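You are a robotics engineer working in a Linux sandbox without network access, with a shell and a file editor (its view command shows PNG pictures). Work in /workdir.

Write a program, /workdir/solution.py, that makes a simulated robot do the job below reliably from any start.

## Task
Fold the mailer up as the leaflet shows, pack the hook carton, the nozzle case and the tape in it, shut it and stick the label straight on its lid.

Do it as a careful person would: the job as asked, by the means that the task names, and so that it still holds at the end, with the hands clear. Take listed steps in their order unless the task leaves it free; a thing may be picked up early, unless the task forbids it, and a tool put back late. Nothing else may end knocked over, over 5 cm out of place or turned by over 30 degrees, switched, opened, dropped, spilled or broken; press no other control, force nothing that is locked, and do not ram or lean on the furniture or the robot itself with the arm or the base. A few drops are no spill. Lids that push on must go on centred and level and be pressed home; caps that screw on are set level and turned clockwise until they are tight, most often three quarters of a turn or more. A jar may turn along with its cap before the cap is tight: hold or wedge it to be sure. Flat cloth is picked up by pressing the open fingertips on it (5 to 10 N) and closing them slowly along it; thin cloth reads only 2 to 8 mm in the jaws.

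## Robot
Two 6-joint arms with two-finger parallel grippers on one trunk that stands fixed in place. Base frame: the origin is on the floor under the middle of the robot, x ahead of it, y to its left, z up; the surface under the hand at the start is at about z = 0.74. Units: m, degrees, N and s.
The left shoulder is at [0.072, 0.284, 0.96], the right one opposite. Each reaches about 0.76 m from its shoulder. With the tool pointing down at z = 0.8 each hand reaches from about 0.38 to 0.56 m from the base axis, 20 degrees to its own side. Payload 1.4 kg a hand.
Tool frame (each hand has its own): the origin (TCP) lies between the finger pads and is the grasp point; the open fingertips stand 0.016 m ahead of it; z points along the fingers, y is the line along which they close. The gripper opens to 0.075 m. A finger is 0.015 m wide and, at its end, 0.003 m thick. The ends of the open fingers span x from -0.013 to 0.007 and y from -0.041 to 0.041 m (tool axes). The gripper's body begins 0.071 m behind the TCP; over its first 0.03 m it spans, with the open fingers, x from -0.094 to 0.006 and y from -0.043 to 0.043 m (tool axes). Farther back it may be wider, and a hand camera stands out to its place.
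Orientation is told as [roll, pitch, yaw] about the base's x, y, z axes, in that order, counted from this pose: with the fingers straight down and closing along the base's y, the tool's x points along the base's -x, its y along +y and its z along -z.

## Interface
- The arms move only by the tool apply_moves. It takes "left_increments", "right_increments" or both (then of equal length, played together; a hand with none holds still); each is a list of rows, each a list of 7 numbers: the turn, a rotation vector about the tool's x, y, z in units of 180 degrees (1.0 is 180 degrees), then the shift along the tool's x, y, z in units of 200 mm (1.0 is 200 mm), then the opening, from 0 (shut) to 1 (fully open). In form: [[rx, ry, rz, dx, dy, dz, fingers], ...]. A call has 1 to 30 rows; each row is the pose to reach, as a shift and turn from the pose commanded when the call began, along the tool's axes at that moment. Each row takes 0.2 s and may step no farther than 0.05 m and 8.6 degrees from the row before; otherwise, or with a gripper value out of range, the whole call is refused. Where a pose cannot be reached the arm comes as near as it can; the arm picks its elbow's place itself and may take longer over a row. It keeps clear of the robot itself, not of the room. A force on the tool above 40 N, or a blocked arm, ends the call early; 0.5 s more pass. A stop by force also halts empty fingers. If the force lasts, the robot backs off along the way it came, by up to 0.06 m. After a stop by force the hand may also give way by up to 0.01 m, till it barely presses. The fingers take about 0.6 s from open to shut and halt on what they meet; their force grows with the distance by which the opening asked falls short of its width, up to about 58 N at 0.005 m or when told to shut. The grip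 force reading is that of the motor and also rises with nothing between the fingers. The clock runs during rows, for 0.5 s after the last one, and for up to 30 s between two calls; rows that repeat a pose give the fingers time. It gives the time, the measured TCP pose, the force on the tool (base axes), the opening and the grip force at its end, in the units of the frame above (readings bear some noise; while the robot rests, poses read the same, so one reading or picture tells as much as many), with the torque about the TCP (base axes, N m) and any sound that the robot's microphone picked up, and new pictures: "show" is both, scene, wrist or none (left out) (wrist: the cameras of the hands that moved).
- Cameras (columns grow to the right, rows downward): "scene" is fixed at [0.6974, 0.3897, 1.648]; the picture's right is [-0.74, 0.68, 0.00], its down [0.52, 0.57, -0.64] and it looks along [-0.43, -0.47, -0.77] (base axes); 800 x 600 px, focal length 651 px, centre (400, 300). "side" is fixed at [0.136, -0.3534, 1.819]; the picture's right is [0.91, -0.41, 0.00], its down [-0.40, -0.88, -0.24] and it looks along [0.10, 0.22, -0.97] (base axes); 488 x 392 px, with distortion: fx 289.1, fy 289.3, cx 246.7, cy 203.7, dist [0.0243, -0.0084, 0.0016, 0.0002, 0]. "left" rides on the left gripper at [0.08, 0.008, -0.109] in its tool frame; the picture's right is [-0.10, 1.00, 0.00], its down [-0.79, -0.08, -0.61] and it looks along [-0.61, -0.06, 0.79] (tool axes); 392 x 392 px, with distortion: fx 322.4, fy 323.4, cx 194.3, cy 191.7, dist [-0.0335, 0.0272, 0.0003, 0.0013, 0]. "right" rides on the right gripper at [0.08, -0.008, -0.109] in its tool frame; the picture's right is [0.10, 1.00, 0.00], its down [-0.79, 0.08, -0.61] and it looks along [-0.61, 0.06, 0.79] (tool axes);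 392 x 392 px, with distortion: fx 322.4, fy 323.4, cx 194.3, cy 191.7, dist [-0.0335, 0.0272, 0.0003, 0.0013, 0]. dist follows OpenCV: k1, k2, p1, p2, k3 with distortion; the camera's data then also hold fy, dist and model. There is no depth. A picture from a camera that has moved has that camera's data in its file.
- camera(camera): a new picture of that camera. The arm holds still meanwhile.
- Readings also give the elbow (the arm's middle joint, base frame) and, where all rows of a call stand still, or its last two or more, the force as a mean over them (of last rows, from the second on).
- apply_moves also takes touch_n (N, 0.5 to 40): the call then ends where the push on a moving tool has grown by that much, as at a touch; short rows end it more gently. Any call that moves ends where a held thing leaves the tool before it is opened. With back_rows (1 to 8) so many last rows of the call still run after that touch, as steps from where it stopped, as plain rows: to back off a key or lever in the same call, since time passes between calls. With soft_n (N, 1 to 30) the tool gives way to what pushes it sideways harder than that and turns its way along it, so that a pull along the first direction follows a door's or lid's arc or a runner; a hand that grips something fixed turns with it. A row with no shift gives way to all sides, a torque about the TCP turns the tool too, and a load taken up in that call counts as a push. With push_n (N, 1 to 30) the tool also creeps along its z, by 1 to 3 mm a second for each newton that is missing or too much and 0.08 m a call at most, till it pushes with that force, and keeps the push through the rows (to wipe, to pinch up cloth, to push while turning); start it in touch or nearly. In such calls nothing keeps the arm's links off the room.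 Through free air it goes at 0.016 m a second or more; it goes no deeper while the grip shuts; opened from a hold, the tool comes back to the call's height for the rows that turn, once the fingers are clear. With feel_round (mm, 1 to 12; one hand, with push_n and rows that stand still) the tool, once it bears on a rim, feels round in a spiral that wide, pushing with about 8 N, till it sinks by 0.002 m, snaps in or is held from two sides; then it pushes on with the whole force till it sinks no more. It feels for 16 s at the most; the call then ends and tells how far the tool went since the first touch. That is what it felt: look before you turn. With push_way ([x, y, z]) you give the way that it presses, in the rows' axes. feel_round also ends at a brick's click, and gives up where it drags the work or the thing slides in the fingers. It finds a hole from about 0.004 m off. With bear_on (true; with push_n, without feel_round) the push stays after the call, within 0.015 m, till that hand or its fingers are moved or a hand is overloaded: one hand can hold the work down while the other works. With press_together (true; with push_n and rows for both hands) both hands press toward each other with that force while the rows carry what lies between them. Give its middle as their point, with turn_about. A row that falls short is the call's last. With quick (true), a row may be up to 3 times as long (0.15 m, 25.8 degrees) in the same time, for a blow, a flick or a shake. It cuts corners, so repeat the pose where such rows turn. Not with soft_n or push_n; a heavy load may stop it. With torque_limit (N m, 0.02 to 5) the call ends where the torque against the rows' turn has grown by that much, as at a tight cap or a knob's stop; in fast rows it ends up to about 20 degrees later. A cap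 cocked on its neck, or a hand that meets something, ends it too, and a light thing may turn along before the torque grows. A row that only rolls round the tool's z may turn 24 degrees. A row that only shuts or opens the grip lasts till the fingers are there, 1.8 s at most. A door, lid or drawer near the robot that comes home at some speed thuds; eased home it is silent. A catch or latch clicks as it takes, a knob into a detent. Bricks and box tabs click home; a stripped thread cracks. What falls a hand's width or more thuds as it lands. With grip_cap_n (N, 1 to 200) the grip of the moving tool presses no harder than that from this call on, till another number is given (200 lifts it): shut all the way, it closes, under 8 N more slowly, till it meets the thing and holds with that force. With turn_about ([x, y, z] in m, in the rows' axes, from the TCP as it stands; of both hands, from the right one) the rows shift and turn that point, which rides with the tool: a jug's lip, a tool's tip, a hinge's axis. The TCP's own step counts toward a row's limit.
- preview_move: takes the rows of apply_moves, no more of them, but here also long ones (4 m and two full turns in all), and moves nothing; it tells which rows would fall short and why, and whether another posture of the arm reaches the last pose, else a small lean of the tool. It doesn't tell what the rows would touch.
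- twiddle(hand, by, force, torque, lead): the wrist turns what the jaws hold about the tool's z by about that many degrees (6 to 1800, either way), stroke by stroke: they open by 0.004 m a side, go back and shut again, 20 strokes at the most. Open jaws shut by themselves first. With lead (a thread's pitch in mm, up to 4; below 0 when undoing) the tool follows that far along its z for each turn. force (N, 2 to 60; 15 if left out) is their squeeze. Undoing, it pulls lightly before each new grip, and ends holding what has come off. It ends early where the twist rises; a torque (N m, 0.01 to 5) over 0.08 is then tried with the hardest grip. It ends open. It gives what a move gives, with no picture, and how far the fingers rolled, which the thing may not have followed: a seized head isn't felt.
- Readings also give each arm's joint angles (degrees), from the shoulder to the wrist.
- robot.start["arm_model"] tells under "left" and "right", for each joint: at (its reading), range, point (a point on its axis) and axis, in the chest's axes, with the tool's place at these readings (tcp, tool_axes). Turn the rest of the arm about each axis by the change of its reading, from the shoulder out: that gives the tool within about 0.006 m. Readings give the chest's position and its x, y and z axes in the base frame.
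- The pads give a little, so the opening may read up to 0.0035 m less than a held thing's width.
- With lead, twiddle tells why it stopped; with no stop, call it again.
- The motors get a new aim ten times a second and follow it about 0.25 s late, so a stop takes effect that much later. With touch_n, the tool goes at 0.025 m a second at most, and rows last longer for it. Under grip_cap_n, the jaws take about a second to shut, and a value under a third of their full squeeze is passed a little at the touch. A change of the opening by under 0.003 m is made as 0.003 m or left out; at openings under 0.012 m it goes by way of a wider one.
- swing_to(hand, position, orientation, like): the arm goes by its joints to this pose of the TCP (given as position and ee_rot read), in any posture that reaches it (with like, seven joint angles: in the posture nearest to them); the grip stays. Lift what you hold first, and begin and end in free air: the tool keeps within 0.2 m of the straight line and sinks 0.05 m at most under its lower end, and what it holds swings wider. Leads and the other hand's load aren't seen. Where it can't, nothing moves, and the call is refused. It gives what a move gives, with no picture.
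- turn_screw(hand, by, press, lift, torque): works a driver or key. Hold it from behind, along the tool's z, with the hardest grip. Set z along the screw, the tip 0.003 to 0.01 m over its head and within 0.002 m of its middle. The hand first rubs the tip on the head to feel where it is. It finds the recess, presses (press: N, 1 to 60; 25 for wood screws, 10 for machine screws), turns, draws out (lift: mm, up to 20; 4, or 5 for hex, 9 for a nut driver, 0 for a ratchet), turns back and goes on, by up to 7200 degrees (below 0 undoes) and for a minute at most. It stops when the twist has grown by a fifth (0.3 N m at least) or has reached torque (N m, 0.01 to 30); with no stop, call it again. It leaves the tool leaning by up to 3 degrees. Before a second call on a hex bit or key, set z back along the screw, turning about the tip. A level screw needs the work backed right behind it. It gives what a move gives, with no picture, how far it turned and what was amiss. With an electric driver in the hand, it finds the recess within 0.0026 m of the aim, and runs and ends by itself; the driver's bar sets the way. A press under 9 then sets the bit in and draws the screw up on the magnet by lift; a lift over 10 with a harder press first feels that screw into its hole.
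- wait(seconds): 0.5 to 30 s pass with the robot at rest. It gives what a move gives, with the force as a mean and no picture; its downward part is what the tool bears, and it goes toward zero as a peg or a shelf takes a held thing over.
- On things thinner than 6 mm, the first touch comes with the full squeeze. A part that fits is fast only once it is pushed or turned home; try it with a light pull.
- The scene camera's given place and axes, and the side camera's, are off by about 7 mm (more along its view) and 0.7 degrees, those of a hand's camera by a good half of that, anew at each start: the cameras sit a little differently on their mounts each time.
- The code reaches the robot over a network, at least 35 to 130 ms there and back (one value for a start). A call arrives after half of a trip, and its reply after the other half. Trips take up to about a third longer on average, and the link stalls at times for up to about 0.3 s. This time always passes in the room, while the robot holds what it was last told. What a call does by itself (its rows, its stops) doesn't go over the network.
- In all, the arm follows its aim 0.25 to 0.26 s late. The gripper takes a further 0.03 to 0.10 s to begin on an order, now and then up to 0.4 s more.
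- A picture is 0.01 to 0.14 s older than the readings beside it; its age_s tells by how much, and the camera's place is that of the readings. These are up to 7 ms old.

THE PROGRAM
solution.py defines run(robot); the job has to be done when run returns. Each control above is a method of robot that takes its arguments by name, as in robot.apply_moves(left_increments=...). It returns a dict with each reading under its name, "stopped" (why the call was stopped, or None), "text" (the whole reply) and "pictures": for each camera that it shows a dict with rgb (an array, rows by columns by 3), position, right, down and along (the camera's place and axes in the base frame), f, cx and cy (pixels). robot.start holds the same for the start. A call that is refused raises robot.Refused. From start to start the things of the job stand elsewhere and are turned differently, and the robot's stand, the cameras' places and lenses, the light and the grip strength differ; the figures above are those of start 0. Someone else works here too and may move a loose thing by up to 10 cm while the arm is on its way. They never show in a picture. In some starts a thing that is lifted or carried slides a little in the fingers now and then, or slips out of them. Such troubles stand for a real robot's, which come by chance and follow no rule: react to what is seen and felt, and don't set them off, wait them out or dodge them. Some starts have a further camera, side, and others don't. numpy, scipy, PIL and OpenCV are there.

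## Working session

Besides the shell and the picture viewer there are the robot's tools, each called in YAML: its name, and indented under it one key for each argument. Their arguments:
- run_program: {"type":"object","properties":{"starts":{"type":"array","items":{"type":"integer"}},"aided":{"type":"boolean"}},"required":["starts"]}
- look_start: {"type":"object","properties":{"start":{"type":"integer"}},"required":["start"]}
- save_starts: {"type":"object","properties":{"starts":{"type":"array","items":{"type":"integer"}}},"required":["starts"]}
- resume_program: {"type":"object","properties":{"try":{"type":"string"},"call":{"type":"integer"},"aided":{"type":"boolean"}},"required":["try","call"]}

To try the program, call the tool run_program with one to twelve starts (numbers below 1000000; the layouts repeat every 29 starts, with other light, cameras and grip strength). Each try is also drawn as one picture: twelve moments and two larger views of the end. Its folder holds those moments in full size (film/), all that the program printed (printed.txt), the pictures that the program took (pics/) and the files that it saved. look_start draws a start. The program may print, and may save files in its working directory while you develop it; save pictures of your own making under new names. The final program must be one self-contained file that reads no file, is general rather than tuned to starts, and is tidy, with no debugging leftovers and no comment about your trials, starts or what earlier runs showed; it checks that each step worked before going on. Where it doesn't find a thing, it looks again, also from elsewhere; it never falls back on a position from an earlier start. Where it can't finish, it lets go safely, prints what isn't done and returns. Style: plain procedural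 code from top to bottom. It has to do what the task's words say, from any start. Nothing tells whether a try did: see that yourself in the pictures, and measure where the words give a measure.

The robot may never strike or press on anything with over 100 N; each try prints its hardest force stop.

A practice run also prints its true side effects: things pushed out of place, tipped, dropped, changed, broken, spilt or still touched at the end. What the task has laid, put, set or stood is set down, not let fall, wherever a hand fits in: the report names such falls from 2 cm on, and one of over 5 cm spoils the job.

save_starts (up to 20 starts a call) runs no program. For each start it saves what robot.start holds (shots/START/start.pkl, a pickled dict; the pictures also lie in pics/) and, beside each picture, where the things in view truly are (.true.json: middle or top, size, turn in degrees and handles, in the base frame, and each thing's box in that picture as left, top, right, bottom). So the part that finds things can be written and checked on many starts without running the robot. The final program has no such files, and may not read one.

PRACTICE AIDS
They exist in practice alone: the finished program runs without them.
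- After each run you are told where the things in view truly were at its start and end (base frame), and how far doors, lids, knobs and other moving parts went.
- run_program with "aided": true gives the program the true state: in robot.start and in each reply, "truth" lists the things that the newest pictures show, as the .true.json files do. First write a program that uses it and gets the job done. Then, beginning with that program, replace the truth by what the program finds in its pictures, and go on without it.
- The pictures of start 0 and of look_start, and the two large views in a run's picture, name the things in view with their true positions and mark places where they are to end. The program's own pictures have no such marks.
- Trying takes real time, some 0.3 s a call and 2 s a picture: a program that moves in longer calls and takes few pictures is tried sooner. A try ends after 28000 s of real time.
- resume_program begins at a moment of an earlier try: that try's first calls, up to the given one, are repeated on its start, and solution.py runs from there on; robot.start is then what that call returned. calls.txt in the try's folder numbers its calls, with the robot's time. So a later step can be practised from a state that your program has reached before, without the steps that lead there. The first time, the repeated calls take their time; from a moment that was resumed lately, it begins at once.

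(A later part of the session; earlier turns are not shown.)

run_program:
  starts: [152,162,123,1010,145,129]
  aided: true

```text
start 152: the program ran to its end; ended at 358 s after 302 calls; force stops 0; side effects: order box front is still touched; picture: runs/151_start152/film.png
truly, at the start (base frame, m): mailer middle [0.407, -0.069, 0.741], turned -59.0 degrees; hook carton middle [0.518, -0.391, 0.752], turned 102.0 degrees; mailer inside top [0.411, -0.067, 0.743], turned -59.0 degrees; nozzle case middle [0.597, -0.38, 0.752], turned 92.0 degrees; tape middle [0.676, -0.368, 0.752], turned -82.0 degrees; label middle [0.419, 0.359, 0.815], turned -86.0 degrees; mailer left wall top middle [0.323, 0.069, 0.741], turned to 0.0 degrees (shut 90.0, open 0.0); mailer left front ear middle [0.275, -0.016, 0.741], turned to -0.0 degrees (shut 90.0, open 0.0); mailer left inner wall middle [0.304, 0.099, 0.741], turned to 0.0 degrees (shut 90.0, open 0.0); mailer left outer wall middle [0.342, 0.039, 0.741], turned to -0.0 degrees (shut 90.0, open 0.0); mailer left back ear middle [0.421, 0.073, 0.741], turned to 0.0 degrees (shut 90.0, open 0.0); mailer front wall middle [0.334, -0.114, 0.741], turned to 0.0 degrees (shut 90.0, open 0.0); mailer back wall middle [0.481, -0.024, 0.741], turned to -0.0 degrees (shut 90.0, open 0.0); mailer left lid wing middle [0.498, 0.111, 0.741], turned to 0.0 degrees (shut 90.0, open 0.0); mailer lid middle [0.554, 0.02, 0.741], turned to -0.0 degrees (shut 90.0, open 0.0); mailer right front ear middle [0.394, -0.21, 0.741], turned to -0.0 degrees (shut 90.0, open 0.0)
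truly, at the end (base frame, m): mailer middle [0.379, -0.037, 0.743], turned -85.0 degrees; hook carton middle [0.518, -0.391, 0.752], turned 102.0 degrees; mailer inside top [0.383, -0.037, 0.744], turned -85.0 degrees; nozzle case middle [0.597, -0.38, 0.752], turned 92.0 degrees; tape middle [0.676, -0.368, 0.752], turned -82.0 degrees; label middle [0.419, 0.359, 0.815], turned -86.0 degrees; mailer left front ear middle [0.317, 0.072, 0.775], turned to 0.9 degrees (shut 90.0, open 0.0); mailer front wall middle [0.327, -0.042, 0.775], turned to 92.5 degrees (shut 90.0, open 0.0); mailer left outer wall middle [0.368, 0.089, 0.744], turned to 0.6 degrees (shut 90.0, open 0.0); mailer left wall top middle [0.365, 0.124, 0.745], turned to 1.1 degrees (shut 90.0, open 0.0); mailer left back ear middle [0.432, 0.082, 0.773], turned to -0.4 degrees (shut 90.0, open 0.0); mailer back wall middle [0.442, -0.032, 0.774], turned to 72.9 degrees (shut 90.0, open 0.0); mailer right front ear middle [0.34, -0.154, 0.773], turned to 9.8 degrees (shut 90.0, open 0.0); mailer left inner wall middle [0.362, 0.159, 0.746], turned to 0.0 degrees (shut 90.0, open 0.0); mailer left lid wing middle [0.459, 0.075, 0.855], turned to 0.0 degrees (shut 90.0, open 0.0); mailer right inner wall middle [0.396, -0.233, 0.742], turned to -0.1 degrees (shut 90.0, open 0.0)
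truly, parts that move: mailer left wall top turns from 90 (shut) to 0 (open) degrees: 0 at the start, 0 to 1.1 on the way, 1.1 at the end; mailer left front ear turns from 90 (shut) to 0 (open) degrees: -0 at the start, -0 to 1.3 on the way, 0.9 at the end; mailer left inner wall turns from 90 (shut) to 0 (open) degrees: 0 at the start, 0 to 0 on the way, 0 at the end; mailer left outer wall turns from 90 (shut) to 0 (open) degrees: -0 at the start, -0 to 0.6 on the way, 0.6 at the end; mailer left back ear turns from 90 (shut) to 0 (open) degrees: 0 at the start, -0.4 to 0 on the way, -0.4 at the end; mailer front wall turns from 90 (shut) to 0 (open) degrees: 0 at the start, 0 to 116.1 on the way, 92.5 at the end; mailer back wall turns from 90 (shut) to 0 (open) degrees: -0 at the start, -0.1 to 139.9 on the way, 72.9 at the end; mailer left lid wing turns from 90 (shut) to 0 (open) degrees: 0 at the start, 0 to 0 on the way, 0 at the end
1 302;

start 162: the program ran to its end; ended at 332 s after 269 calls; force stops 0; side effects: order box front is still touched; picture: runs/151_start162/film.png
truly, at the start (base frame, m): mailer middle [0.383, 0.092, 0.741], turned -96.0 degrees; hook carton middle [0.351, -0.219, 0.752], turned 39.0 degrees; mailer inside top [0.387, 0.092, 0.743], turned -96.0 degrees; nozzle case middle [0.397, -0.285, 0.752], turned 29.0 degrees; tape middle [0.442, -0.351, 0.752], turned -145.0 degrees; label middle [0.445, 0.464, 0.815], turned -111.0 degrees; mailer front wall middle [0.297, 0.102, 0.741], turned to 0.0 degrees (shut 90.0, open 0.0); mailer right front ear middle [0.285, -0.012, 0.741], turned to -0.0 degrees (shut 90.0, open 0.0); mailer right outer wall middle [0.369, -0.033, 0.741], turned to -0.0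 degrees (shut 90.0, open 0.0); mailer left front ear middle [0.311, 0.215, 0.741], turned to -0.0 degrees (shut 90.0, open 0.0); mailer right wall top middle [0.365, -0.069, 0.741], turned to 0.0 degrees (shut 90.0, open 0.0); mailer left outer wall middle [0.397, 0.217, 0.741], turned to -0.0 degrees (shut 90.0, open 0.0); mailer right inner wall middle [0.361, -0.104, 0.741], turned to 0.0 degrees (shut 90.0, open 0.0); mailer back wall middle [0.469, 0.082, 0.741], turned to -0.0 degrees (shut 90.0, open 0.0); mailer right back ear middle [0.455, -0.031, 0.741], turned to 0.0 degrees (shut 90.0, open 0.0); mailer left wall top middle [0.401, 0.253, 0.741], turned to 0.0 degrees (shut 90.0, open 0.0)
truly, at the end (base frame, m): mailer middle [0.369, 0.108, 0.751], turned -80.0 degrees; hook carton middle [0.351, -0.219, 0.752], turned 39.0 degrees; mailer inside top [0.373, 0.108, 0.752], turned -80.0 degrees; nozzle case middle [0.397, -0.285, 0.752], turned 29.0 degrees; tape middle [0.442, -0.351, 0.752], turned -145.0 degrees; label middle [0.445, 0.464, 0.815], turned -111.0 degrees; mailer left front ear middle [0.296, 0.21, 0.791], turned to 1.2 degrees (shut 90.0, open 0.0); mailer front wall middle [0.314, 0.097, 0.789], turned to 79.3 degrees (shut 90.0, open 0.0); mailer left outer wall middle [0.348, 0.232, 0.755], turned to 0.7 degrees (shut 90.0, open 0.0); mailer left wall top middle [0.342, 0.267, 0.756], turned to 1.1 degrees (shut 90.0, open 0.0); mailer right front ear middle [0.338, -0.013, 0.785], turned to 11.9 degrees (shut 90.0, open 0.0); mailer left back ear middle [0.416, 0.23, 0.776], turned to 0.5 degrees (shut 90.0, open 0.0); mailer back wall middle [0.436, 0.118, 0.774], turned to 71.1 degrees (shut 90.0, open 0.0); mailer right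 inner wall middle [0.402, -0.086, 0.748], turned to 0.2 degrees (shut 90.0, open 0.0); mailer left inner wall middle [0.336, 0.302, 0.758], turned to 0.3 degrees (shut 90.0, open 0.0); mailer right wall top middle [0.396, -0.052, 0.748], turned to 0.2 degrees (shut 90.0, open 0.0)
truly, parts that move: mailer front wall turns from 90 (shut) to 0 (open) degrees: 0 at the start, -0.3 to 109.9 on the way, 79.3 at the end; mailer right front ear turns from 90 (shut) to 0 (open) degrees: -0 at the start, -0 to 45.9 on the way, 11.9 at the end; mailer right outer wall turns from 90 (shut) to 0 (open) degrees: -0 at the start, -0.1 to 1.9 on the way, 1.6 at the end; mailer left front ear turns from 90 (shut) to 0 (open) degrees: -0 at the start, -0 to 1.3 on the way, 1.2 at the end; mailer right wall top turns from 90 (shut) to 0 (open) degrees: 0 at the start, -0.1 to 0.2 on the way, 0.2 at the end; mailer left outer wall turns from 90 (shut) to 0 (open) degrees: -0 at the start, -0 to 0.8 on the way, 0.7 at the end; mailer right inner wall turns from 90 (shut) to 0 (open) degrees: 0 at the start, -0.1 to 0.2 on the way, 0.2 at the end; mailer back wall turns from 90 (shut) to 0 (open) degrees: -0 at the start, -0 to 138.8 on the way, 71.1 at the end
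1 269;

start 123: the program ran to its end; ended at 291 s after 234 calls; force stops 0; side effects: order box front is still touched; picture: runs/151_start123/film.png
truly, at the start (base frame, m): mailer middle [0.407, -0.069, 0.741], turned -59.0 degrees; hook carton middle [0.518, -0.391, 0.752], turned 102.0 degrees; mailer inside top [0.411, -0.067, 0.743], turned -59.0 degrees; nozzle case middle [0.597, -0.38, 0.752], turned 92.0 degrees; tape middle [0.676, -0.368, 0.752], turned -82.0 degrees; label middle [0.419, 0.359, 0.815], turned -86.0 degrees; mailer left wall top middle [0.323, 0.069, 0.741], turned to 0.0 degrees (shut 90.0, open 0.0); mailer left front ear middle [0.275, -0.016, 0.741], turned to -0.0 degrees (shut 90.0, open 0.0); mailer left inner wall middle [0.304, 0.099, 0.741], turned to 0.0 degrees (shut 90.0, open 0.0); mailer left outer wall middle [0.342, 0.039, 0.741], turned to -0.0 degrees (shut 90.0, open 0.0); mailer left back ear middle [0.421, 0.073, 0.741], turned to 0.0 degrees (shut 90.0, open 0.0); mailer front wall middle [0.334, -0.114, 0.741], turned to 0.0 degrees (shut 90.0, open 0.0); mailer back wall middle [0.481, -0.024, 0.741], turned to -0.0 degrees (shut 90.0, open 0.0); mailer left lid wing middle [0.498, 0.111, 0.741], turned to 0.0 degrees (shut 90.0, open 0.0); mailer lid middle [0.554, 0.02, 0.741], turned to -0.0 degrees (shut 90.0, open 0.0); mailer right front ear middle [0.394, -0.21, 0.741], turned to -0.0 degrees (shut 90.0, open 0.0)
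truly, at the end (base frame, m): mailer middle [0.377, -0.056, 0.743], turned -86.0 degrees; hook carton middle [0.518, -0.391, 0.752], turned 102.0 degrees; mailer inside top [0.381, -0.056, 0.745], turned -86.0 degrees; nozzle case middle [0.597, -0.38, 0.752], turned 92.0 degrees; tape middle [0.676, -0.368, 0.752], turned -82.0 degrees; label middle [0.419, 0.359, 0.815], turned -86.0 degrees; mailer left front ear middle [0.318, 0.054, 0.776], turned to 1.2 degrees (shut 90.0, open 0.0); mailer front wall middle [0.325, -0.06, 0.776], turned to 91.9 degrees (shut 90.0, open 0.0); mailer left outer wall middle [0.369, 0.07, 0.745], turned to 0.5 degrees (shut 90.0, open 0.0); mailer left wall top middle [0.366, 0.105, 0.746], turned to 1.1 degrees (shut 90.0, open 0.0); mailer left back ear middle [0.433, 0.061, 0.774], turned to 0.3 degrees (shut 90.0, open 0.0); mailer right front ear middle [0.337, -0.173, 0.773], turned to 10.8 degrees (shut 90.0, open 0.0); mailer back wall middle [0.441, -0.052, 0.774], turned to 72.7 degrees (shut 90.0, open 0.0); mailer left inner wall middle [0.364, 0.141, 0.748], turned to 0.0 degrees (shut 90.0, open 0.0); mailer right inner wall middle [0.39, -0.253, 0.742], turned to 0.0 degrees (shut 90.0, open 0.0); mailer left lid wing middle [0.461, 0.054, 0.856], turned to 0.0 degrees (shut 90.0, open 0.0)
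truly, parts that move: mailer left wall top turns from 90 (shut) to 0 (open) degrees: 0 at the start, 0 to 1.2 on the way, 1.1 at the end; mailer left front ear turns from 90 (shut) to 0 (open) degrees: -0 at the start, -0 to 1.3 on the way, 1.2 at the end; mailer left inner wall turns from 90 (shut) to 0 (open) degrees: 0 at the start, 0 to 0 on the way, 0 at the end; mailer left outer wall turns from 90 (shut) to 0 (open) degrees: -0 at the start, -0 to 0.5 on the way, 0.5 at the end; mailer left back ear turns from 90 (shut) to 0 (open) degrees: 0 at the start, 0 to 0.3 on the way, 0.3 at the end; mailer front wall turns from 90 (shut) to 0 (open) degrees: 0 at the start, 0 to 114.5 on the way, 91.9 at the end; mailer back wall turns from 90 (shut) to 0 (open) degrees: -0 at the start, -0 to 139.4 on the way, 72.7 at the end; mailer left lid wing turns from 90 (shut) to 0 (open) degrees: 0 at the start, 0 to 0 on the way, 0 at the end
1 234;

start 1010: the program ran to its end; ended at 337 s after 277 calls; force stops 0; side effects: order box front is still touched; picture: runs/151_start1010/film.png
truly, at the start (base frame, m): mailer middle [0.354, -0.053, 0.741], turned -110.0 degrees; hook carton middle [0.34, -0.386, 0.752], turned 97.0 degrees; mailer inside top [0.358, -0.055, 0.743], turned -110.0 degrees; nozzle case middle [0.42, -0.382, 0.752], turned 87.0 degrees; tape middle [0.5, -0.378, 0.752], turned -87.0 degrees; label middle [0.428, 0.386, 0.815], turned -114.0 degrees; mailer front wall middle [0.273, -0.024, 0.741], turned to 0.0 degrees (shut 90.0, open 0.0); mailer right inner wall middle [0.288, -0.239, 0.741], turned to 0.0 degrees (shut 90.0, open 0.0); mailer left front ear middle [0.312, 0.082, 0.741], turned to -0.0 degrees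 (shut 90.0, open 0.0); mailer right wall top middle [0.299, -0.206, 0.741], turned to 0.0 degrees (shut 90.0, open 0.0); mailer right outer wall middle [0.311, -0.172, 0.741], turned to -0.0 degrees (shut 90.0, open 0.0); mailer right back ear middle [0.396, -0.189, 0.741], turned to 0.0 degrees (shut 90.0, open 0.0); order tray middle [0.42, -0.382, 0.746], turned 93.0 degrees; mailer left outer wall middle [0.396, 0.065, 0.741], turned to -0.0 degrees (shut 90.0, open 0.0); mailer right front ear middle [0.235, -0.132, 0.741], turned to -0.0 degrees (shut 90.0, open 0.0); mailer left wall top middle [0.409, 0.099, 0.741], turned to 0.0 degrees (shut 90.0, open 0.0)
truly, at the end (base frame, m): mailer middle [0.385, -0.039, 0.744], turned -84.0 degrees; hook carton middle [0.34, -0.386, 0.752], turned 97.0 degrees; mailer inside top [0.389, -0.039, 0.745], turned -84.0 degrees; nozzle case middle [0.42, -0.382, 0.752], turned 87.0 degrees; tape middle [0.5, -0.378, 0.752], turned -87.0 degrees; label middle [0.428, 0.386, 0.815], turned -114.0 degrees; mailer left front ear middle [0.322, 0.069, 0.778], turned to 1.2 degrees (shut 90.0, open 0.0); mailer front wall middle [0.332, -0.045, 0.778], turned to 90.3 degrees (shut 90.0, open 0.0); mailer left outer wall middle [0.373, 0.086, 0.746], turned to 0.7 degrees (shut 90.0, open 0.0); mailer left wall top middle [0.369, 0.122, 0.746], turned to 1.1 degrees (shut 90.0, open 0.0); mailer left back ear middle [0.438, 0.08, 0.773], turned to 0.6 degrees (shut 90.0, open 0.0); mailer right front ear middle [0.347, -0.157, 0.776], turned to 10.2 degrees (shut 90.0, open 0.0); mailer back wall middle [0.45, -0.033, 0.773], turned to 72.1 degrees (shut 90.0, open 0.0); mailer left inner wall middle [0.366, 0.157, 0.748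], turned to 0.1 degrees (shut 90.0, open 0.0); mailer right inner wall middle [0.404, -0.236, 0.744], turned to -0.2 degrees (shut 90.0, open 0.0); mailer right wall top middle [0.4, -0.201, 0.744], turned to -0.1 degrees (shut 90.0, open 0.0)
truly, parts that move: mailer front wall turns from 90 (shut) to 0 (open) degrees: 0 at the start, -0.2 to 113.6 on the way, 90.3 at the end; mailer right inner wall turns from 90 (shut) to 0 (open) degrees: 0 at the start, -0.2 to 0 on the way, -0.2 at the end; mailer left front ear turns from 90 (shut) to 0 (open) degrees: -0 at the start, -0 to 1.3 on the way, 1.2 at the end; mailer right wall top turns from 90 (shut) to 0 (open) degrees: 0 at the start, -0.1 to 0.1 on the way, -0.1 at the end; mailer right outer wall turns from 90 (shut) to 0 (open) degrees: -0 at the start, -0 to 0.8 on the way, 0.8 at the end; mailer right back ear turns from 90 (shut) to 0 (open) degrees: 0 at the start, -13.4 to 48.5 on the way, 3 at the end; mailer left outer wall turns from 90 (shut) to 0 (open) degrees: -0 at the start, -0 to 0.7 on the way, 0.7 at the end; mailer right front ear turns from 90 (shut) to 0 (open) degrees: -0 at the start, -0 to 45.2 on the way, 10.2 at the end
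1 277;

start 145: the program ran to its end; ended at 277 s after 219 calls; force stops 0; side effects: order box front is still touched; picture: runs/151_start145/film.png
truly, at the start (base frame, m): mailer middle [0.306, -0.111, 0.741], turned -69.0 degrees; hook carton middle [0.336, -0.546, 0.752], turned 154.0 degrees; mailer inside top [0.31, -0.11, 0.743], turned -69.0 degrees; nozzle case middle [0.375, -0.477, 0.752], turned 144.0 degrees; tape middle [0.415, -0.407, 0.752], turned -30.0 degrees; label middle [0.34, 0.285, 0.815], turned -98.0 degrees; mailer left outer wall middle [0.26, 0.006, 0.741], turned to -0.0 degrees (shut 90.0, open 0.0); mailer left wall top middle [0.247, 0.04, 0.741], turned to 0.0 degrees (shut 90.0, open 0.0); mailer left back ear middle [0.344, 0.026, 0.741], turned to 0.0 degrees (shut 90.0, open 0.0); mailer left front ear middle [0.185, -0.036, 0.741], turned to -0.0 degrees (shut 90.0, open 0.0); mailer left inner wall middle [0.234, 0.073, 0.741], turned to 0.0 degrees (shut 90.0, open 0.0); mailer right front ear middle [0.268, -0.248, 0.741], turned to -0.0 degrees (shut 90.0, open 0.0); mailer back wall middle [0.387, -0.08, 0.741], turned to -0.0 degrees (shut 90.0, open 0.0); mailer right inner wall middle [0.377, -0.295, 0.741], turned to 0.0 degrees (shut 90.0, open 0.0); mailer front wall middle [0.226, -0.142, 0.741], turned to 0.0 degrees (shut 90.0, open 0.0); mailer right wall top middle [0.365, -0.262, 0.741], turned to 0.0 degrees (shut 90.0, open 0.0)
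truly, at the end (base frame, m): mailer middle [0.386, -0.056, 0.743], turned -85.0 degrees; hook carton middle [0.336, -0.546, 0.752], turned 154.0 degrees; mailer inside top [0.39, -0.055, 0.744], turned -85.0 degrees; nozzle case middle [0.375, -0.477, 0.752], turned 144.0 degrees; tape middle [0.415, -0.407, 0.752], turned -30.0 degrees; label middle [0.34, 0.285, 0.815], turned -98.0 degrees; mailer left front ear middle [0.324, 0.053, 0.776], turned to 1.3 degrees (shut 90.0, open 0.0); mailer front wall middle [0.333, -0.061, 0.776], turned to 91.1 degrees (shut 90.0, open 0.0); mailer left outer wall middle [0.376, 0.07, 0.744], turned to 0.7 degrees (shut 90.0, open 0.0); mailer left wall top middle [0.373, 0.105, 0.745], turned to 1.0 degrees (shut 90.0, open 0.0); mailer left back ear middle [0.44, 0.063, 0.773], turned to -0.7 degrees (shut 90.0, open 0.0); mailer back wall middle [0.45, -0.051, 0.773], turned to 73.3 degrees (shut 90.0, open 0.0); mailer right front ear middle [0.347, -0.173, 0.774], turned to 9.8 degrees (shut 90.0, open 0.0); mailer left inner wall middle [0.37, 0.141, 0.747], turned to 0.0 degrees (shut 90.0, open 0.0); mailer right inner wall middle [0.403, -0.252, 0.742], turned to -0.0 degrees (shut 90.0, open 0.0); mailer left lid wing middle [0.467, 0.056, 0.855], turned to 0.0 degrees (shut 90.0, open 0.0)
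truly, parts that move: mailer left outer wall turns from 90 (shut) to 0 (open) degrees: -0 at the start, -0 to 0.7 on the way, 0.7 at the end; mailer left wall top turns from 90 (shut) to 0 (open) degrees: 0 at the start, 0 to 1 on the way, 1 at the end; mailer left back ear turns from 90 (shut) to 0 (open) degrees: 0 at the start, -0.7 to 0 on the way, -0.7 at the end; mailer left front ear turns from 90 (shut) to 0 (open) degrees: -0 at the start, -0 to 1.3 on the way, 1.3 at the end; mailer left inner wall turns from 90 (shut) to 0 (open) degrees: 0 at the start, 0 to 0 on the way, 0 at the end; mailer right front ear turns from 90 (shut) to 0 (open) degrees: -0 at the start, -0 to 44.8 on the way, 9.8 at the end; mailer back wall turns from 90 (shut) to 0 (open) degrees: -0 at the start, -0 to 139.5 on the way, 73.3 at the end; mailer right inner wall turns from 90 (shut) to 0 (open) degrees: 0 at the start, -0.1 to 0 on the way, -0 at the end
1 219;

start 129: the program ran to its end; ended at 313 s after 255 calls; force stops 0; side effects: order box front is still touched; picture: runs/151_start129/film.png
truly, at the start (base frame, m): mailer middle [0.357, -0.136, 0.741], turned -105.0 degrees; hook carton middle [0.55, -0.423, 0.752], turned -78.0 degrees; mailer inside top [0.361, -0.137, 0.743], turned -105.0 degrees; nozzle case middle [0.47, -0.435, 0.752], turned -88.0 degrees; tape middle [0.391, -0.446, 0.752], turned 98.0 degrees; label middle [0.415, 0.241, 0.815], turned -89.0 degrees; mailer right inner wall middle [0.307, -0.327, 0.741], turned to 0.0 degrees (shut 90.0, open 0.0); mailer right wall top middle [0.316, -0.293, 0.741], turned to 0.0 degrees (shut 90.0, open 0.0); mailer left front ear middle [0.304, -0.004, 0.741], turned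 to -0.0 degrees (shut 90.0, open 0.0); mailer right outer wall middle [0.325, -0.258, 0.741], turned to -0.0 degrees (shut 90.0, open 0.0); mailer front wall middle [0.274, -0.114, 0.741], turned to 0.0 degrees (shut 90.0, open 0.0); mailer right front ear middle [0.246, -0.224, 0.741], turned to -0.0 degrees (shut 90.0, open 0.0); mailer left outer wall middle [0.39, -0.014, 0.741], turned to -0.0 degrees (shut 90.0, open 0.0); mailer right back ear middle [0.41, -0.268, 0.741], turned to 0.0 degrees (shut 90.0, open 0.0); mailer left wall top middle [0.399, 0.02, 0.741], turned to 0.0 degrees (shut 90.0, open 0.0); mailer left inner wall middle [0.408, 0.054, 0.741], turned to 0.0 degrees (shut 90.0, open 0.0)
truly, at the end (base frame, m): mailer middle [0.392, -0.094, 0.745], turned -86.0 degrees; hook carton middle [0.55, -0.423, 0.752], turned -78.0 degrees; mailer inside top [0.396, -0.093, 0.746], turned -86.0 degrees; nozzle case middle [0.47, -0.435, 0.752], turned -88.0 degrees; tape middle [0.391, -0.446, 0.752], turned 98.0 degrees; label middle [0.415, 0.241, 0.815], turned -89.0 degrees; mailer left front ear middle [0.331, 0.016, 0.779], turned to 1.3 degrees (shut 90.0, open 0.0); mailer front wall middle [0.338, -0.097, 0.779], turned to 88.7 degrees (shut 90.0, open 0.0); mailer left outer wall middle [0.383, 0.032, 0.746], turned to 0.4 degrees (shut 90.0, open 0.0); mailer left wall top middle [0.381, 0.068, 0.747], turned to 1.0 degrees (shut 90.0, open 0.0); mailer left back ear middle [0.449, 0.024, 0.773], turned to -1.1 degrees (shut 90.0, open 0.0); mailer back wall middle [0.457, -0.089, 0.773], turned to 72.6 degrees (shut 90.0, open 0.0); mailer right front ear middle [0.351, -0.21, 0.777], turned to 12.3 degrees (shut 90.0, open 0.0);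 mailer left inner wall middle [0.379, 0.103, 0.748], turned to 0.0 degrees (shut 90.0, open 0.0); mailer right inner wall middle [0.405, -0.29, 0.744], turned to -0.1 degrees (shut 90.0, open 0.0); mailer right wall top middle [0.403, -0.255, 0.744], turned to -0.0 degrees (shut 90.0, open 0.0)
truly, parts that move: mailer right inner wall turns from 90 (shut) to 0 (open) degrees: 0 at the start, -0.1 to 0 on the way, -0.1 at the end; mailer right wall top turns from 90 (shut) to 0 (open) degrees: 0 at the start, 0 to 0.1 on the way, -0 at the end; mailer left front ear turns from 90 (shut) to 0 (open) degrees: -0 at the start, -0 to 1.3 on the way, 1.3 at the end; mailer right outer wall turns from 90 (shut) to 0 (open) degrees: -0 at the start, -0 to 0.8 on the way, 0.8 at the end; mailer front wall turns from 90 (shut) to 0 (open) degrees: 0 at the start, 0 to 112.1 on the way, 88.7 at the end; mailer right front ear turns from 90 (shut) to 0 (open) degrees: -0 at the start, -0 to 45.5 on the way, 12.3 at the end; mailer left outer wall turns from 90 (shut) to 0 (open) degrees: -0 at the start, -0 to 0.5 on the way, 0.4 at the end; mailer right back ear turns from 90 (shut) to 0 (open) degrees: 0 at the start, -12.9 to 49 on the way, 3.1 at the end
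1 255;
```

```bash
cd /workdir; for r in runs/151_*; do echo $r; sed -n '1,/^CK 1/p' $r/out.txt | grep "blank\|dragged\|gauge\|ROOM\|CK\|FAIL\|STOP\|SIDE" | cut -c1-100; done
```

```text
runs/151_start1010
NO SIDE
blank 0.53 [350. -50. -20.]
dragged l tip [-10.6  98.8   1.4] lag [ 29.9 -14.6  11.1] rot [-2.4 -7.2 -0.3] F [ 3.6 -0.7 10.4] op
dragged r tip [  55.4 -101.5    4.5] lag [-28.7 -12.3   1.4] rot [-2.9  6.2 -1.9] F [-7.4 -3.  11. ]
blank 0.56 [355. -55.  -2.]
dragged l tip [21.5 97.4  1.5] lag [25.6 -8.5  9.7] rot [-1.1 -6.2 -0.3] F [ 2.7  2.7 11.4] op 0.0 
dragged r tip [  14.6 -101.9    4.9] lag [-12.4  -5.5   1.4] rot [-1.3  2.7 -0.7] F [-4.6 -1.5 12.3]
blank 0.57 [355. -55.  -2.]
dragged l tip [20.6 97.2  1.5] lag [25.2 -7.4  9.8] rot [-1.  -6.2 -0.4] F [ 3.3  1.5 10.2] op 0.0 
dragged r tip [  14.  -102.8    5. ] lag [-13.3  -5.5   1.5] rot [-1.3  2.9 -1.1] F [-4.7 -0.5 13.6]
blank 0.55 [355. -55.  -2.]
dragged l tip [19.5 97.3  1.5] lag [23.8 -7.7 10.3] rot [-1.1 -5.9 -0.1] F [ 1.1  4.4 14.2] op 0.0 
dragged r tip [  14.6 -102.4    4.9] lag [-12.9  -4.9   1.5] rot [-0.9  2.8 -1.1] F [-5.2 -1.1 13.1]
blank 0.56 [355. -55.  -2.]
blank 0.53 [355. -55.  -2.]
gauge [-2.2 -2.  -0.7] pose [356.  -55.8  -2.7]
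CK 0 call 161 t 184.0 wall 276
CK 1 call 277 t 337.1 wall 593
runs/151_start123
blank 1.89 [410. -75.  32.]
dragged l tip [23.8 99.9  4.5] lag [18.  -9.   8.1] rot [-1.5 -3.9  0. ] F [ 2.  -0.4 10.8] op 0.0 
dragged r tip [-67.3 -99.4  -1.2] lag [35.7  6.6  8.8] rot [ 0.6 -8.3  1.1] F [ 2.1 -0.4 13.9] op 0.
blank 1.82 [370. -70.  14.]
dragged l tip [ 27.1 100.8   4.3] lag [2.3 1.9 4.9] rot [ 0.4 -0.7  0.2] F [-1.6  1.5 10.7] op 0.0 
dragged r tip [-18.2 -98.4  -0.9] lag [29.6  3.4  8.1] rot [ 0.1 -6.7  0.8] F [ 0.  -0.8 13. ] op 0.
blank 1.78 [365. -70.  10.]
dragged l tip [ 26.3 100.5   4.1] lag [5.8 0.6 5.2] rot [ 0.2 -1.3  0.1] F [-0.7  1.5 13.2] op 0.0 
dragged r tip [ -5.4 -98.4  -0.5] lag [26.4  2.9  7.5] rot [ 0.  -5.8  1. ] F [ 2.8 -1.2 10.5] op 0.
blank 1.81 [365. -70.   8.]
blank 1.80 [365. -70.   8.]
gauge [5.2 4.  0.4] pose [370.  -63.4   8.5]
CK 0 call 115 t 133.8 wall 213
CK 1 call 234 t 290.8 wall 528
runs/151_start129
blank 1.96 [ 365. -140.  -16.]
dragged l tip [-12.1 102.2   5.6] lag [ 35.7 -15.1  14. ] rot [-2.4 -8.8 -0.4] F [ 4.   2.4 12.7] op
dragged r tip [  27.6 -102.3    3.9] lag [-33.6 -11.5   1.1] rot [-2.5  7.6 -1.9] F [-9.4 -1.6 14. ]
blank 1.83 [ 355. -130.   -6.]
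dragged l tip [11.9 97.9  6.1] lag [ 27.2 -17.5  11.7] rot [-3.5 -6.6 -0.6] F [ 4.7 -2.2 10. ] op 0.
dragged r tip [  22.  -101.3    4.7] lag [-22.9 -15.4   2.6] rot [-3.8  4.9 -1.6] F [-3.  -2.1 13.9]
blank 1.79 [ 350. -125.   -2.]
dragged l tip [24.8 97.2  6.3] lag [18.4 -7.7  8.8] rot [-1.2 -4.4 -0.3] F [ 4.3 -1.4 10. ] op 0.0 
dragged r tip [  14.9 -102.2    4.7] lag [-24.4  -5.3   0.7] rot [-1.4  5.2 -1.3] F [-6.8 -1.7 13.1]
blank 1.82 [ 350. -125.   -2.]
dragged l tip [24.4 96.9  6.4] lag [19.4 -6.8  9.8] rot [-1.1 -4.8 -0.2] F [ 4.  -0.5  9.7] op 0.0 
dragged r tip [  15.2 -102.6    4.9] lag [-24.1  -4.5   1. ] rot [-1.   5.1 -1.4] F [-6.8  0.1 13. ]
blank 1.80 [ 350. -125.   -2.]
blank 1.80 [ 350. -125.   -2.]
gauge [-8.7 -2.5 -1. ] pose [ 337.3 -123.9   -2.1]
CK 0 call 134 t 154.4 wall 238
ROOM right [50, 54, 43, 20, 8, 2, 1]
ROOM right [1, 2, 8, 20, 27]
CK 1 call 255 t 312.8 wall 552
runs/151_start145
blank 2.65 [ 310. -115.   22.]
dragged l tip [ 83.7 106.2   5.6] lag [-27.1  18.7   1.6] rot [4.  5.8 1.1] F [-7.6  4.4 10.5] op 0.
dragged r tip [ 25.7 -96.8   4.3] lag [31.1 15.1  9.3] rot [ 3.4 -6.6  1.4] F [ 2.4  2.7 10.1] op 0.
blank 2.66 [310. -80.  10.]
dragged l tip [ 70.5 108.1   5.9] lag [-23.1  18.    1.5] rot [3.8 4.9 1.1] F [-7.   3.3 11.8] op 0.
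dragged r tip [ 49.7 -97.6   4.1] lag [19.5  8.9  6.4] rot [ 1.8 -4.1  0.7] F [2.3 0.6 9.8] op 0.0 
blank 2.65 [310. -80.  10.]
dragged l tip [ 71.8 106.2   5.8] lag [-21.   16.8   1.7] rot [3.7 4.2 1. ] F [-7.3  3.7 12.2] op 0.
dragged r tip [ 48.6 -97.8   4.1] lag [19.   8.   6.3] rot [ 1.6 -4.1  0.9] F [0.  0.7 9.9] op 0.0 
blank 2.66 [310. -80.   8.]
blank 2.65 [310. -80.   8.]
gauge [-3.5  3.   0.3] pose [304.  -75.7   8.3]
CK 0 call 102 t 120.9 wall 192
CK 1 call 219 t 277.0 wall 504
runs/151_start152
NO SIDE
blank 0.97 [380. -95.  30.]
dragged l tip [ 33.9 108.    4.1] lag [-20.   12.4   1.4] rot [2.7 4.5 1.1] F [-2.5  0.1 13.3] op 0.
dragged r tip [ -56.  -101.8   -3.4] lag [32.1  2.   8.7] rot [-0.6 -7.5  1.1] F [ 4.  -1.2 10.5] op
blank 1.03 [375. -65.  22.]
dragged l tip [ 32.9 102.6   4. ] lag [-10.3   9.    1.9] rot [2.4 2.7 0.9] F [-5.1  3.8 12.8] op 0.
dragged r tip [-40.  -99.2  -0.8] lag [28.6  3.2  9.5] rot [-0.  -6.5  0.8] F [ 1.5  0.1 10.8] op 0.
blank 0.98 [370. -75.  14.]
dragged l tip [ 30.1 100.    4.2] lag [ 16.  -13.9   8.1] rot [-2.6 -3.7 -0.5] F [-0.4 -0.7 10.4] op
dragged r tip [-17.5 -93.2  -0.8] lag [23.6  7.3  7.7] rot [ 1.3 -5.3  0.7] F [-1.2  0.7 14. ] op 0.
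blank 0.95 [365. -70.  12.]
dragged l tip [29.4 99.4  4.7] lag [ 4.1 -8.8  5.5] rot [-1.9 -0.8 -0.2] F [-2.2  1.1 12.9] op 0.0 
dragged r tip [ -7.  -94.5  -1. ] lag [26.5  4.9  7.4] rot [ 0.5 -6.1  0.7] F [ 2.8  1.8 10.9] op 0.
blank 0.97 [365. -70.   8.]
blank 0.91 [365. -70.   8.]
gauge [ 2.6 -1.3  0.2] pose [391.9 -43.7   9.2]
CK 0 call 181 t 202.5 wall 331
CK 1 call 302 t 358.4 wall 659
runs/151_start162
blank 1.84 [385. 105.  -8.]
dragged l tip [-21.3  96.8  -3. ] lag [ 33.8 -11.3   9. ] rot [-1.9 -7.5 -0.8] F [ 1.3 -1.  13.3] op
dragged r tip [  1.4 -98.1   3.4] lag [17.9 14.8  9.8] rot [ 3.  -3.7  0.6] F [ 1.3  2.1 11.3] op 0.
blank 1.77 [375. 105.  -6.]
dragged l tip [-10.1  94.5  -1.8] lag [24.6 -9.3  7.8] rot [-1.4 -5.4 -1. ] F [ 0.4 -1.  10. ] op 0.
dragged r tip [ 11.4 -97.7   3.9] lag [15.1 12.3  8.8] rot [ 2.5 -3.   0.3] F [ 0.9  0.2 11.3] op 0.
blank 1.73 [370. 105.  -2.]
dragged l tip [ 5.1 96.4 -2.5] lag [27.9 -5.1  8. ] rot [-0.7 -6.7 -1. ] F [ 1.6  2.8 13.7] op 0.0 
dragged r tip [ 10.8 -97.2   3.6] lag [19.9 14.  10.1] rot [ 3.  -4.5  0.2] F [0.3 0.4 9.7] op 0.0 
blank 1.75 [370. 105.  -2.]
dragged l tip [ 2.2 94.7 -2. ] lag [25.  -4.9  8. ] rot [-0.4 -6.  -0.7] F [ 1.7  0.5 11.6] op 0.0 
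dragged r tip [ 10.5 -98.6   3.8] lag [18.6 11.2  8.7] rot [ 2.6 -4.1  0.5] F [2.2 1.1 9.9] op 0.0 
blank 1.72 [365. 105.   0.]
blank 1.70 [365. 105.   0.]
gauge [ 9.3 -1.  -0.2] pose [376.3  87.8   1.7]
CK 0 call 137 t 160.6 wall 247
CK 1 call 269 t 331.9 wall 588
```

```bash
cd /workdir && sed -n '/^CK 0/,/^CK 1/p' runs/151_start162/out.txt | cut -c1-200; sed -n '/^CK 0/,/^CK 2/p' runs/135_start162/out.txt | cut -c1-200 | head -24; cat src/f_sides.py
```

```text
CK 0 call 137 t 160.6 wall 247
take_ear:5 c142 t169 (377 86 2) moved 1 -2 -0 err [ 0.8 -1.4 -0. ] tilt 0.6 sh 0.98 
take_ear:7 c152 t178 (377 86 1) moved 0 0 -0 err [ 1.1 -1.1 -0.2] tilt 0.5 sh 0.98 
lift: floor -2.8 held 11.8
ear floor -9.2
ear r tip [  93.2 -107.8   19.9] lag [ 1.2 -1.6  2.2] rot [-0.1  0.3  0.1] F [-4.5 -2.7  4.2] op 1.9 
raise_back_wall:7 c193 t227 (355 98 -16) moved 3 9 -1 err [ 0.2 -0.2  0. ] tilt 1.2 sh 0.92 back=25/24 RBE=30/28
ear r tip [  82.7 -105.9   32.6] lag [-0.   1.7  2.2] rot [ 0.6  0.5 -0.2] F [-0.3  0.   1.3] op 2.2 
raise_back_wall:21 c207 t255 (438 113 12) moved 15 20 -6 err [-0.2  0.6 -0.1] tilt 1.0 sh 1.00 back=77/76 RBE=4/3 RW=-17/-15
take_ear:5 c212 t259 (438 113 12) moved 0 -0 -0 err [ 0.1  0.4 -0.1] tilt 0.8 sh 0.99 
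take_ear:7 c221 t267 (438 112 11) moved -0 -1 -0 err [-0.1 -0.3 -0.4] tilt 0.8 sh 0.97 
lift: floor -2.5 held 13.8
ear floor -11.2
ear r tip [ -90.5 -110.6   16.9] lag [ 1.5 -4.3 -0.9] rot [-0.9  0.5 -0.7] F [-1.3 -4.2  4.7] op 2.2 
raise_front_wall:7 c262 t319 (384 100 9) moved -6 10 9 err [ 6.3 -5.6 -0. ] tilt 5.1 sh 0.89 front=86/84 back=71 RFE=8/6
CK 1 call 269 t 331.9 wall 588
CK 0 call 140 t 162.2 wall 293
take_ear:5 c145 t170 (377 89 1) moved 1 -2 -0 err [ 1.1 -1.4  0.1] tilt 0.6 sh 0.99 
take_ear:7 c155 t180 (377 89 0) moved 0 -0 -0 err [ 1.3 -1.  -0.2] tilt 0.6 sh 0.98 
lift: floor -2.8 held 8.2
ear floor -9.4
ear r tip [  91.7 -107.    19.5] lag [-0.3 -0.7  1.8] rot [-0.4  0.2  0. ] F [-0.6 -2.7  3. ] op 1.9 
raise_back_wall:7 c194 t226 (356 97 -15) moved 4 8 -0 err [-0.1 -0.2 -0.2] tilt 1.1 sh 0.92 back=25/24 RBE=29/27
ear r tip [  82.6 -106.5   32.9] lag [-0.1  1.1  2.4] rot [ 0.4  0.4 -0.3] F [-1.6 -0.6  1.4] op 1.9 
raise_back_wall:21 c208 t254 (436 113 13) moved 13 20 -5 err [-0.3  0.7  0.1] tilt 1.0 sh 0.99 back=77/76 RBE=4/3 RW=-16/-15
take_ear:5 c213 t258 (436 113 12) moved 0 -0 -0 err [ 0.1  0.7 -0.2] tilt 0.8 sh 0.99 
take_ear:7 c221 t264 (436 112 12) moved -0 -0 -0 err [-0.2 -0.  -0.2] tilt 0.8 sh 0.97 
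lift: floor -2.3 held 13.9
ear floor -11.0
ear r tip [ -90.8 -109.6   16.1] lag [ 1.2 -3.3 -1.6] rot [-0.8  0.3 -0.8] F [-2.3 -3.5  3.9] op 2.2 
raise_front_wall:7 c263 t317 (385 100 8) moved -5 10 8 err [ 5.5 -5.4 -0.5] tilt 4.4 sh 0.89 front=86/86 back=71 RFE=7/7
CK 1 call 270 t 329.8 wall 644
lean l tip [-83.8  68.4  30.5] lag [ 18.7 -16.3   4.8] rot [-4.2 -3.8 -0. ] F [ 0.8 -0.2  6. ] op 2.2 
prepare_side:2 c283 t340 (367 131 2) moved -23 11 2 err [-0.5 -0.  -0.7] tilt 0.7 sh 0.97 front=85/86
prepare_side:7 c295 t360 (362 132 1) moved -5 1 -1 err [-0.9 -0.5 -0.6] tilt 0.7 sh 0.96 back=62/61 RBE=76/78
prepare_side:7 c307 t380 (362 132 1) moved -0 -0 -0 err [-0.9 -0.6 -0.4] tilt 0.7 sh 0.97 back=62/61 RFE=76/79
prepare_side:14 c323 t402 (361 132 1) moved -1 0 -0 err [-0.6 -0.8 -0.5] tilt 0.7 sh 0.96 RFE=76/82 RO=42/43 RT=7/6
prepare_sides:7 c333 t413 (392 34 1) moved 2 9 1 err [ 0.5 -1.6 -0.5] tilt 0.8 sh 0.98 RO=37
lean r tip [-61.8 -64.6  44.8] lag [18.2 16.3 11.8] rot [ 3.8 -3.7  0.4] F [-3.1  0.5 16.4] op 2.4 
prepare_side:2 c345 t425 (392 34 0) moved -0 -0 -1 err [-1.6 -0.6 -0.7] tilt 0.8 sh 0.97 front=82/83


# ---------------------------------------------------------------- ears and side walls

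def let_go(hand, opening, back):
    """Take the load off, open the jaws so wide and draw them back so far (mm)."""
    p, R = where(hand)
    go(hand, p, R)
    go(hand, p, R, opening / 1000, rest=2, grip_cap_n=200)
    go(hand, p - R[:, 2] * back / 1000, R)


def turned(hand, point, axis, angle):
    """Waypoint that turns the hand about a line of the mailer's frame."""
    origin, frame = frame_of(S.pose)
    centre, spin, (p, R) = origin + frame @ point / 1000, turn(frame @ axis, angle), aim(hand)
    return centre + spin @ (p - centre), spin @ R, S.opening[hand]


def tilt_front_wall(hand, angle):
    move({hand: [turned(hand, [-54, 0, 1.5], Y, angle - S.folds["front"])]}, swing=3)
    S.folds["front"] = angle


def shift_mailer(hand, pose):
    """Take the load off the mailer, which this hand holds, and slide it to a new pose."""
    for _ in range(2):
        go(hand, *where(hand))
    p, R = where(hand)
    spin = turn(Z, pose[2] - S.pose[2])
    go(hand, frame_of(pose)[0] + spin @ (p - frame_of(S.pose)[0]), spin @ R, step=0.015, swing=4)
    S.pose = np.array(pose, float)
    go(hand, *where(hand))


def take_front_wall(hand):
    angle = S.folds["front"]
    ahead, z = polar(angle, 46.5)
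    point, axes = np.array([-54 - ahead, 60, z]), stance(-90, 90 - angle, 26)
    trace(hand, [(point - 60 * axes[:, 2] + [0, 0, 50], axes, 45), (point - 50 * axes[:, 2], axes, 45)])
    trace(hand, [(point, axes, 45)], step=0.02)
    trace(hand, [(point, axes, 0)], rest=3)
    if not pinches_card(hand):
        raise Failed("the front wall is not caught")


def insist(hand, stop, most=30):
    """Make up for what the arm gives under a springy load at this stop."""
    for _ in range(2):
        extra = -lag(hand)
        trace(hand, [(stop[0] + extra * min(1, most / np.linalg.norm(extra)), *stop[1:])], step=0.01)


# The hand's stance at each bend of an ear; behind the back ear it leans far out, to pass under the lid's wing.
EAR_STANCES = {"back": {0: (0, 0, 58), 45: (15, 14, 61), 65: (32, 36, 58), 81: (38, 52, 46), 97: (32, 54, 30), 138: (15, 51, 24)},
               "front": {0: (-45, 20, 20), 45: (0, 25, 35), 90: (-15, 28, 35), 138: (-60, 10, 45)}}


def fold_ear(hand, wall, peak):
    """Push an ear round from behind with the shut fingertips, so far that it springs back to square.

    They slide toward the ear's end meanwhile, so that their friction keeps the wall drawn upright.
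    """
    def stop(bend, along, off=5):
        R, p = placings({wall: upright, "left %s ear" % wall: bend})["left %s ear" % wall]
        stances = EAR_STANCES[wall]
        angles = [np.interp(bend, list(stances), column) for column in zip(*stances.values())]
        return R @ [83 if wall == "back" else -83, 90 + along, -off] + p, stance(*angles), 0

    upright = S.folds[wall] if wall == "front" else (S.folds[wall] + 85) / 2
    first = min(S.folds["%s %s ear" % (hand, wall)], 60)
    point, axes, _ = stop(first, 30, off=22)
    trace(hand, [(point + [0, 40, 70], axes), (point + [0, 35, 5], axes), (point, axes)])
    way = [stop(bend, np.interp(bend, [0, 70, peak], [32, 28, 40])) for bend in np.linspace(first, peak, 10)]
    trace(hand, way, step=0.015)
    insist(hand, way[-1])
    pause(3)
    trace(hand, [stop(125, 43), stop(105, 48), stop(90, 52), stop(70, 45, off=14)], step=0.015)
    point, axes, _ = stop(70, 45, off=14)
    trace(hand, [(point + [0, 45, 60], axes)])


LOCKED_SIDE = {"outer": 89.6, "top": 81, "inner": 98.5, "front ear": 89.5, "back ear": 89.5}


def on_inner_wall(outer, roll, along, u=0.0):
    """Point on the outer face of the left inner wall, so far from its crease."""
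    R, p = placings({"left outer": outer, "left top": roll / 2, "left inner": roll / 2})["left inner"]
    return R @ [u, 165.1 + along, 0] + p


def leaning(out, ahead):
    """Axes of a tool that points ahead and keeps its pads level along u."""
    return turn(X, -out) @ stance(0, ahead)


def raise_side(hand):
    """Take the flat side panel up by its cut edge and crease its outer wall, which springs half way back."""
    def edge(out, z):
        return (0, 227.3 + out, z), stance(0, 3, 8), 55, 1

    def face(outer, roll, along, out, ahead, opening):
        return on_inner_wall(outer, roll, along) + [0, 0, floor - 1], leaning(out, ahead), opening, 1

    trace(hand, [((20, 220, 130), stance(0, 3, 25), 55), edge(10, 50)])
    floor = feel_table(hand, edge(10, 0))
    trace(hand, [edge(9, floor - 0.5), edge(-14, floor - 0.5)], step=0.005)
    trace(hand, [face(3, 10, 48, 8, 3, 55), face(8, 20, 48, 12, 3, 55), face(15, 25, 48, 20, 3, 55)], step=0.02)
    trace(hand, [face(30, 30, 48, 35, 10, 55), face(45, 30, 48, 40, 15, 50), face(60, 30, 48, 40, 20, 45),
                 face(75, 30, 48, 40, 25, 45), face(90, 35, 48, 40, 25, 45)], step=0.02)
    trace(hand, [face(60, 20, 48, 40, 20, 45), face(30, 10, 55, 45, 15, 55), face(25, 0, 90, 45, 15, 55)], step=0.02)


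def pinch_ears(hand):
    """Stand the back wall up by its ear, then take both ears of this side where their ends meet.

    A light pinch that slides down them draws the back wall the rest of the way.
    """
    def on_ear(angle, v, opening, back=0):
        R, p = placings({"back": angle})["back"]
        axes = turn(Y, 90 - angle) @ leaning(0, 44)
        return R @ [81, v, 23] + p - back * axes[:, 2], axes, opening

    axes, angle = leaning(0, 40), S.folds["back"]
    trace(hand, [((0, 190, 170), leaning(20, 25), 28), ((-5, 94, 130), leaning(0, 30), 28)])
    if angle < 80:
        trace(hand, [on_ear(angle, 94, 28, 60)])
        trace(hand, [on_ear(angle, 94, 28)], step=0.02)
        trace(hand, [on_ear(angle, 91, 0)], rest=3)
        trace(hand, [on_ear(a, 90, 0) for a in np.linspace(angle, 92, 5)[1:]])
        trace(hand, [on_ear(88, 92, 28)], rest=2)
        locate(worked={"back": 78, hand + " back ear": 78})
    else:
        trace(hand, [((14, 94, 80), axes, 28)])
    trace(hand, [((11, 93, 22), axes, 28)], step=0.015)
    trace(hand, [((11, 90, 22), axes, 0)], rest=6, grip_cap_n=8)
    level = where(hand)[0][2] - (86.5 - S.folds["back"]) / 900
    for _ in range(6):
        missing = where(hand)[0][2] - level
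        if missing < 0.001:
            break
        go(hand, aim(hand)[0] - Z * (missing + 0.001), aim(hand)[1], step=0.004)
    locate(worked={"back": 87, hand + " back ear": 91, hand + " front ear": 91})
    go(hand, *aim(hand), rest=3, grip_cap_n=200)
    lean_on(hand)


def straddle_side(hand):
    """Push the side wall up and over the ears, and open the jaws astride it. Tells whether it stayed upright.

    The inner finger keeps moving inward while the jaws open, or its friction would drag the wall back out.
    """
    def face(outer, roll, along, out, ahead):
        axes = leaning(out, ahead)
        return on_inner_wall(outer, max(roll, bent), along, -10) + 3 * axes[:, 1], axes, 0, -1

    bent = S.folds[hand + " top"] + S.folds[hand + " inner"] - 8
    under = face(np.clip(S.folds[hand + " outer"] - 17, 8, 25), 3, 45, 40, 15)
    clear = under[0][1] + 24
    trace(hand, [((-10, clear, 120), leaning(35, 15), 0), ((-10, clear, under[0][2] + 2), leaning(35, 15), 0), under])
    trace(hand, [face(25, 8, 45, 50, 15), face(45, 15, 45, 50, 15), face(70, 20, 40, 45, 20), face(90, 35, 35, 35, 28),
                 face(90, 60, 34, 18, 28), face(90, 80, 34, -4, 28)], step=0.02)
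    trace(hand, [((-10, v, 77), leaning(-8, 28), opening, -1) for v, opening in np.linspace((57, 10), (41, 70), 7)], rest=1)
    trace(hand, [((-10, 43, 58), leaning(0, 28), 68, -1)], step=0.008)
    rep("astride", hand)  #dev
    return lag(hand)[1] < 8


def roll_side(hand):
    """Roll the side wall in and squeeze it. A light pinch that slides down then draws the tabs home."""
    axes = leaning(0, 28)
    for _ in range(3):
        if straddle_side(hand):
            break
        trace(hand, [((-10, 110, 130), axes, 68)])
        locate(hand, worked={hand + " outer": 40, hand + " top": 55, hand + " inner": 5})
    else:
        raise Failed("the %s side wall does not stay up" % hand)
    trace(hand, [((-10, 49, 43), axes, 56, -1)], step=0.008)
    trace(hand, [((-8, v, z), axes, opening, -1) for v, z, opening in ((59, 31, 42), (73, 22, 26))], step=0.008)
    S.heard.clear()
    for u, z in ((-8, 24), (0, 18), (-12, 20), (0, 16)):
        trace(hand, [((u, 90, z), axes, 0)], rest=3, grip_cap_n=200)
        rep("squeezed", hand)  #dev
        if pinches_card(hand):
            trace(hand, [((u, 90, z - 2), axes, 0)], rest=3, grip_cap_n=10)
            trace(hand, [((u, 90, 2), axes, 0)], step=0.004)
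        if "click" in S.heard:
            locked = {hand + " " + panel: angle for panel, angle in LOCKED_SIDE.items()}
            S.folds.update(locked, front=89.5, back=89)
            return S.locked.update(locked)
        trace(hand, [((u, 86, 26), axes, 30)], step=0.008)
    raise Failed("the %s side wall does not lock" % hand)


def hold_side(hand):
    """Pinch the finished side wall, the hand leaning well back out of the other one's way."""
    axes = leaning(0, 44)
    trace(hand, [((-5, 90, 20), leaning(0, 28), 24)], rest=2, grip_cap_n=200)
    trace(hand, [((8, 90, 22), axes, 24)])
    trace(hand, [((8, 90, 22), axes, 0)], rest=3)
    lean_on(hand)


def prepare_side(hand):
    """Fold both ears of a side in and take its wall off the table, while the other hand holds the front wall."""
    locate(hand, worked={"front": 81})
    for wall in ("back", "front"):
        ear = "%s %s ear" % (hand, wall)
        for peak in (146, 154, 160):
            fold_ear(hand, wall, peak)
            locate(hand, worked={ear: 79, "back": 65})
            if S.folds[ear] > 67:
                break
        else:
            raise Failed("the %s does not stay in" % ear)
    for _ in range(3):
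        raise_side(hand)
        locate(hand, worked={hand + " outer": 43, hand + " top": 6})
        if S.folds[hand + " outer"] > 25:
            return
    raise Failed("the %s side wall does not come up" % hand)


def prepare_sides():
    tilt_front_wall("left", 82)
    shift_mailer("left", (S.home, free_y("right side", [(S.home, 0)], -0.09, 0.12), 0))
    lean_on("left")
    prepare_side("right")
    park("right")
    shift_mailer("left", (S.home, free_y("left side", [(S.home, 0)], -0.15, 0.06), 0))
    locate("right")
    take_front_wall("right")
    let_go("left", 45, 70)
    lean_on("right")
    prepare_side("left")


def lock_sides():
    tilt_front_wall("right", 87)
    locate("left", worked={"front": 87})
    pinch_ears("left")
    let_go("right", 45, 70)
    locate("right", worked={"front": 88})
    roll_side("right")
    hold_side("right")
    let_go("left", 28, 80)
    locate("left")
    roll_side("left")
    let_go("left", 30, 80)
    park("left")
    shift_mailer("right", (0.39, free_y("box", [(0.39, 0)], -0.01, 0.04), 0))
    let_go("right", 30, 80)
    locate("right")
    park("right")
```

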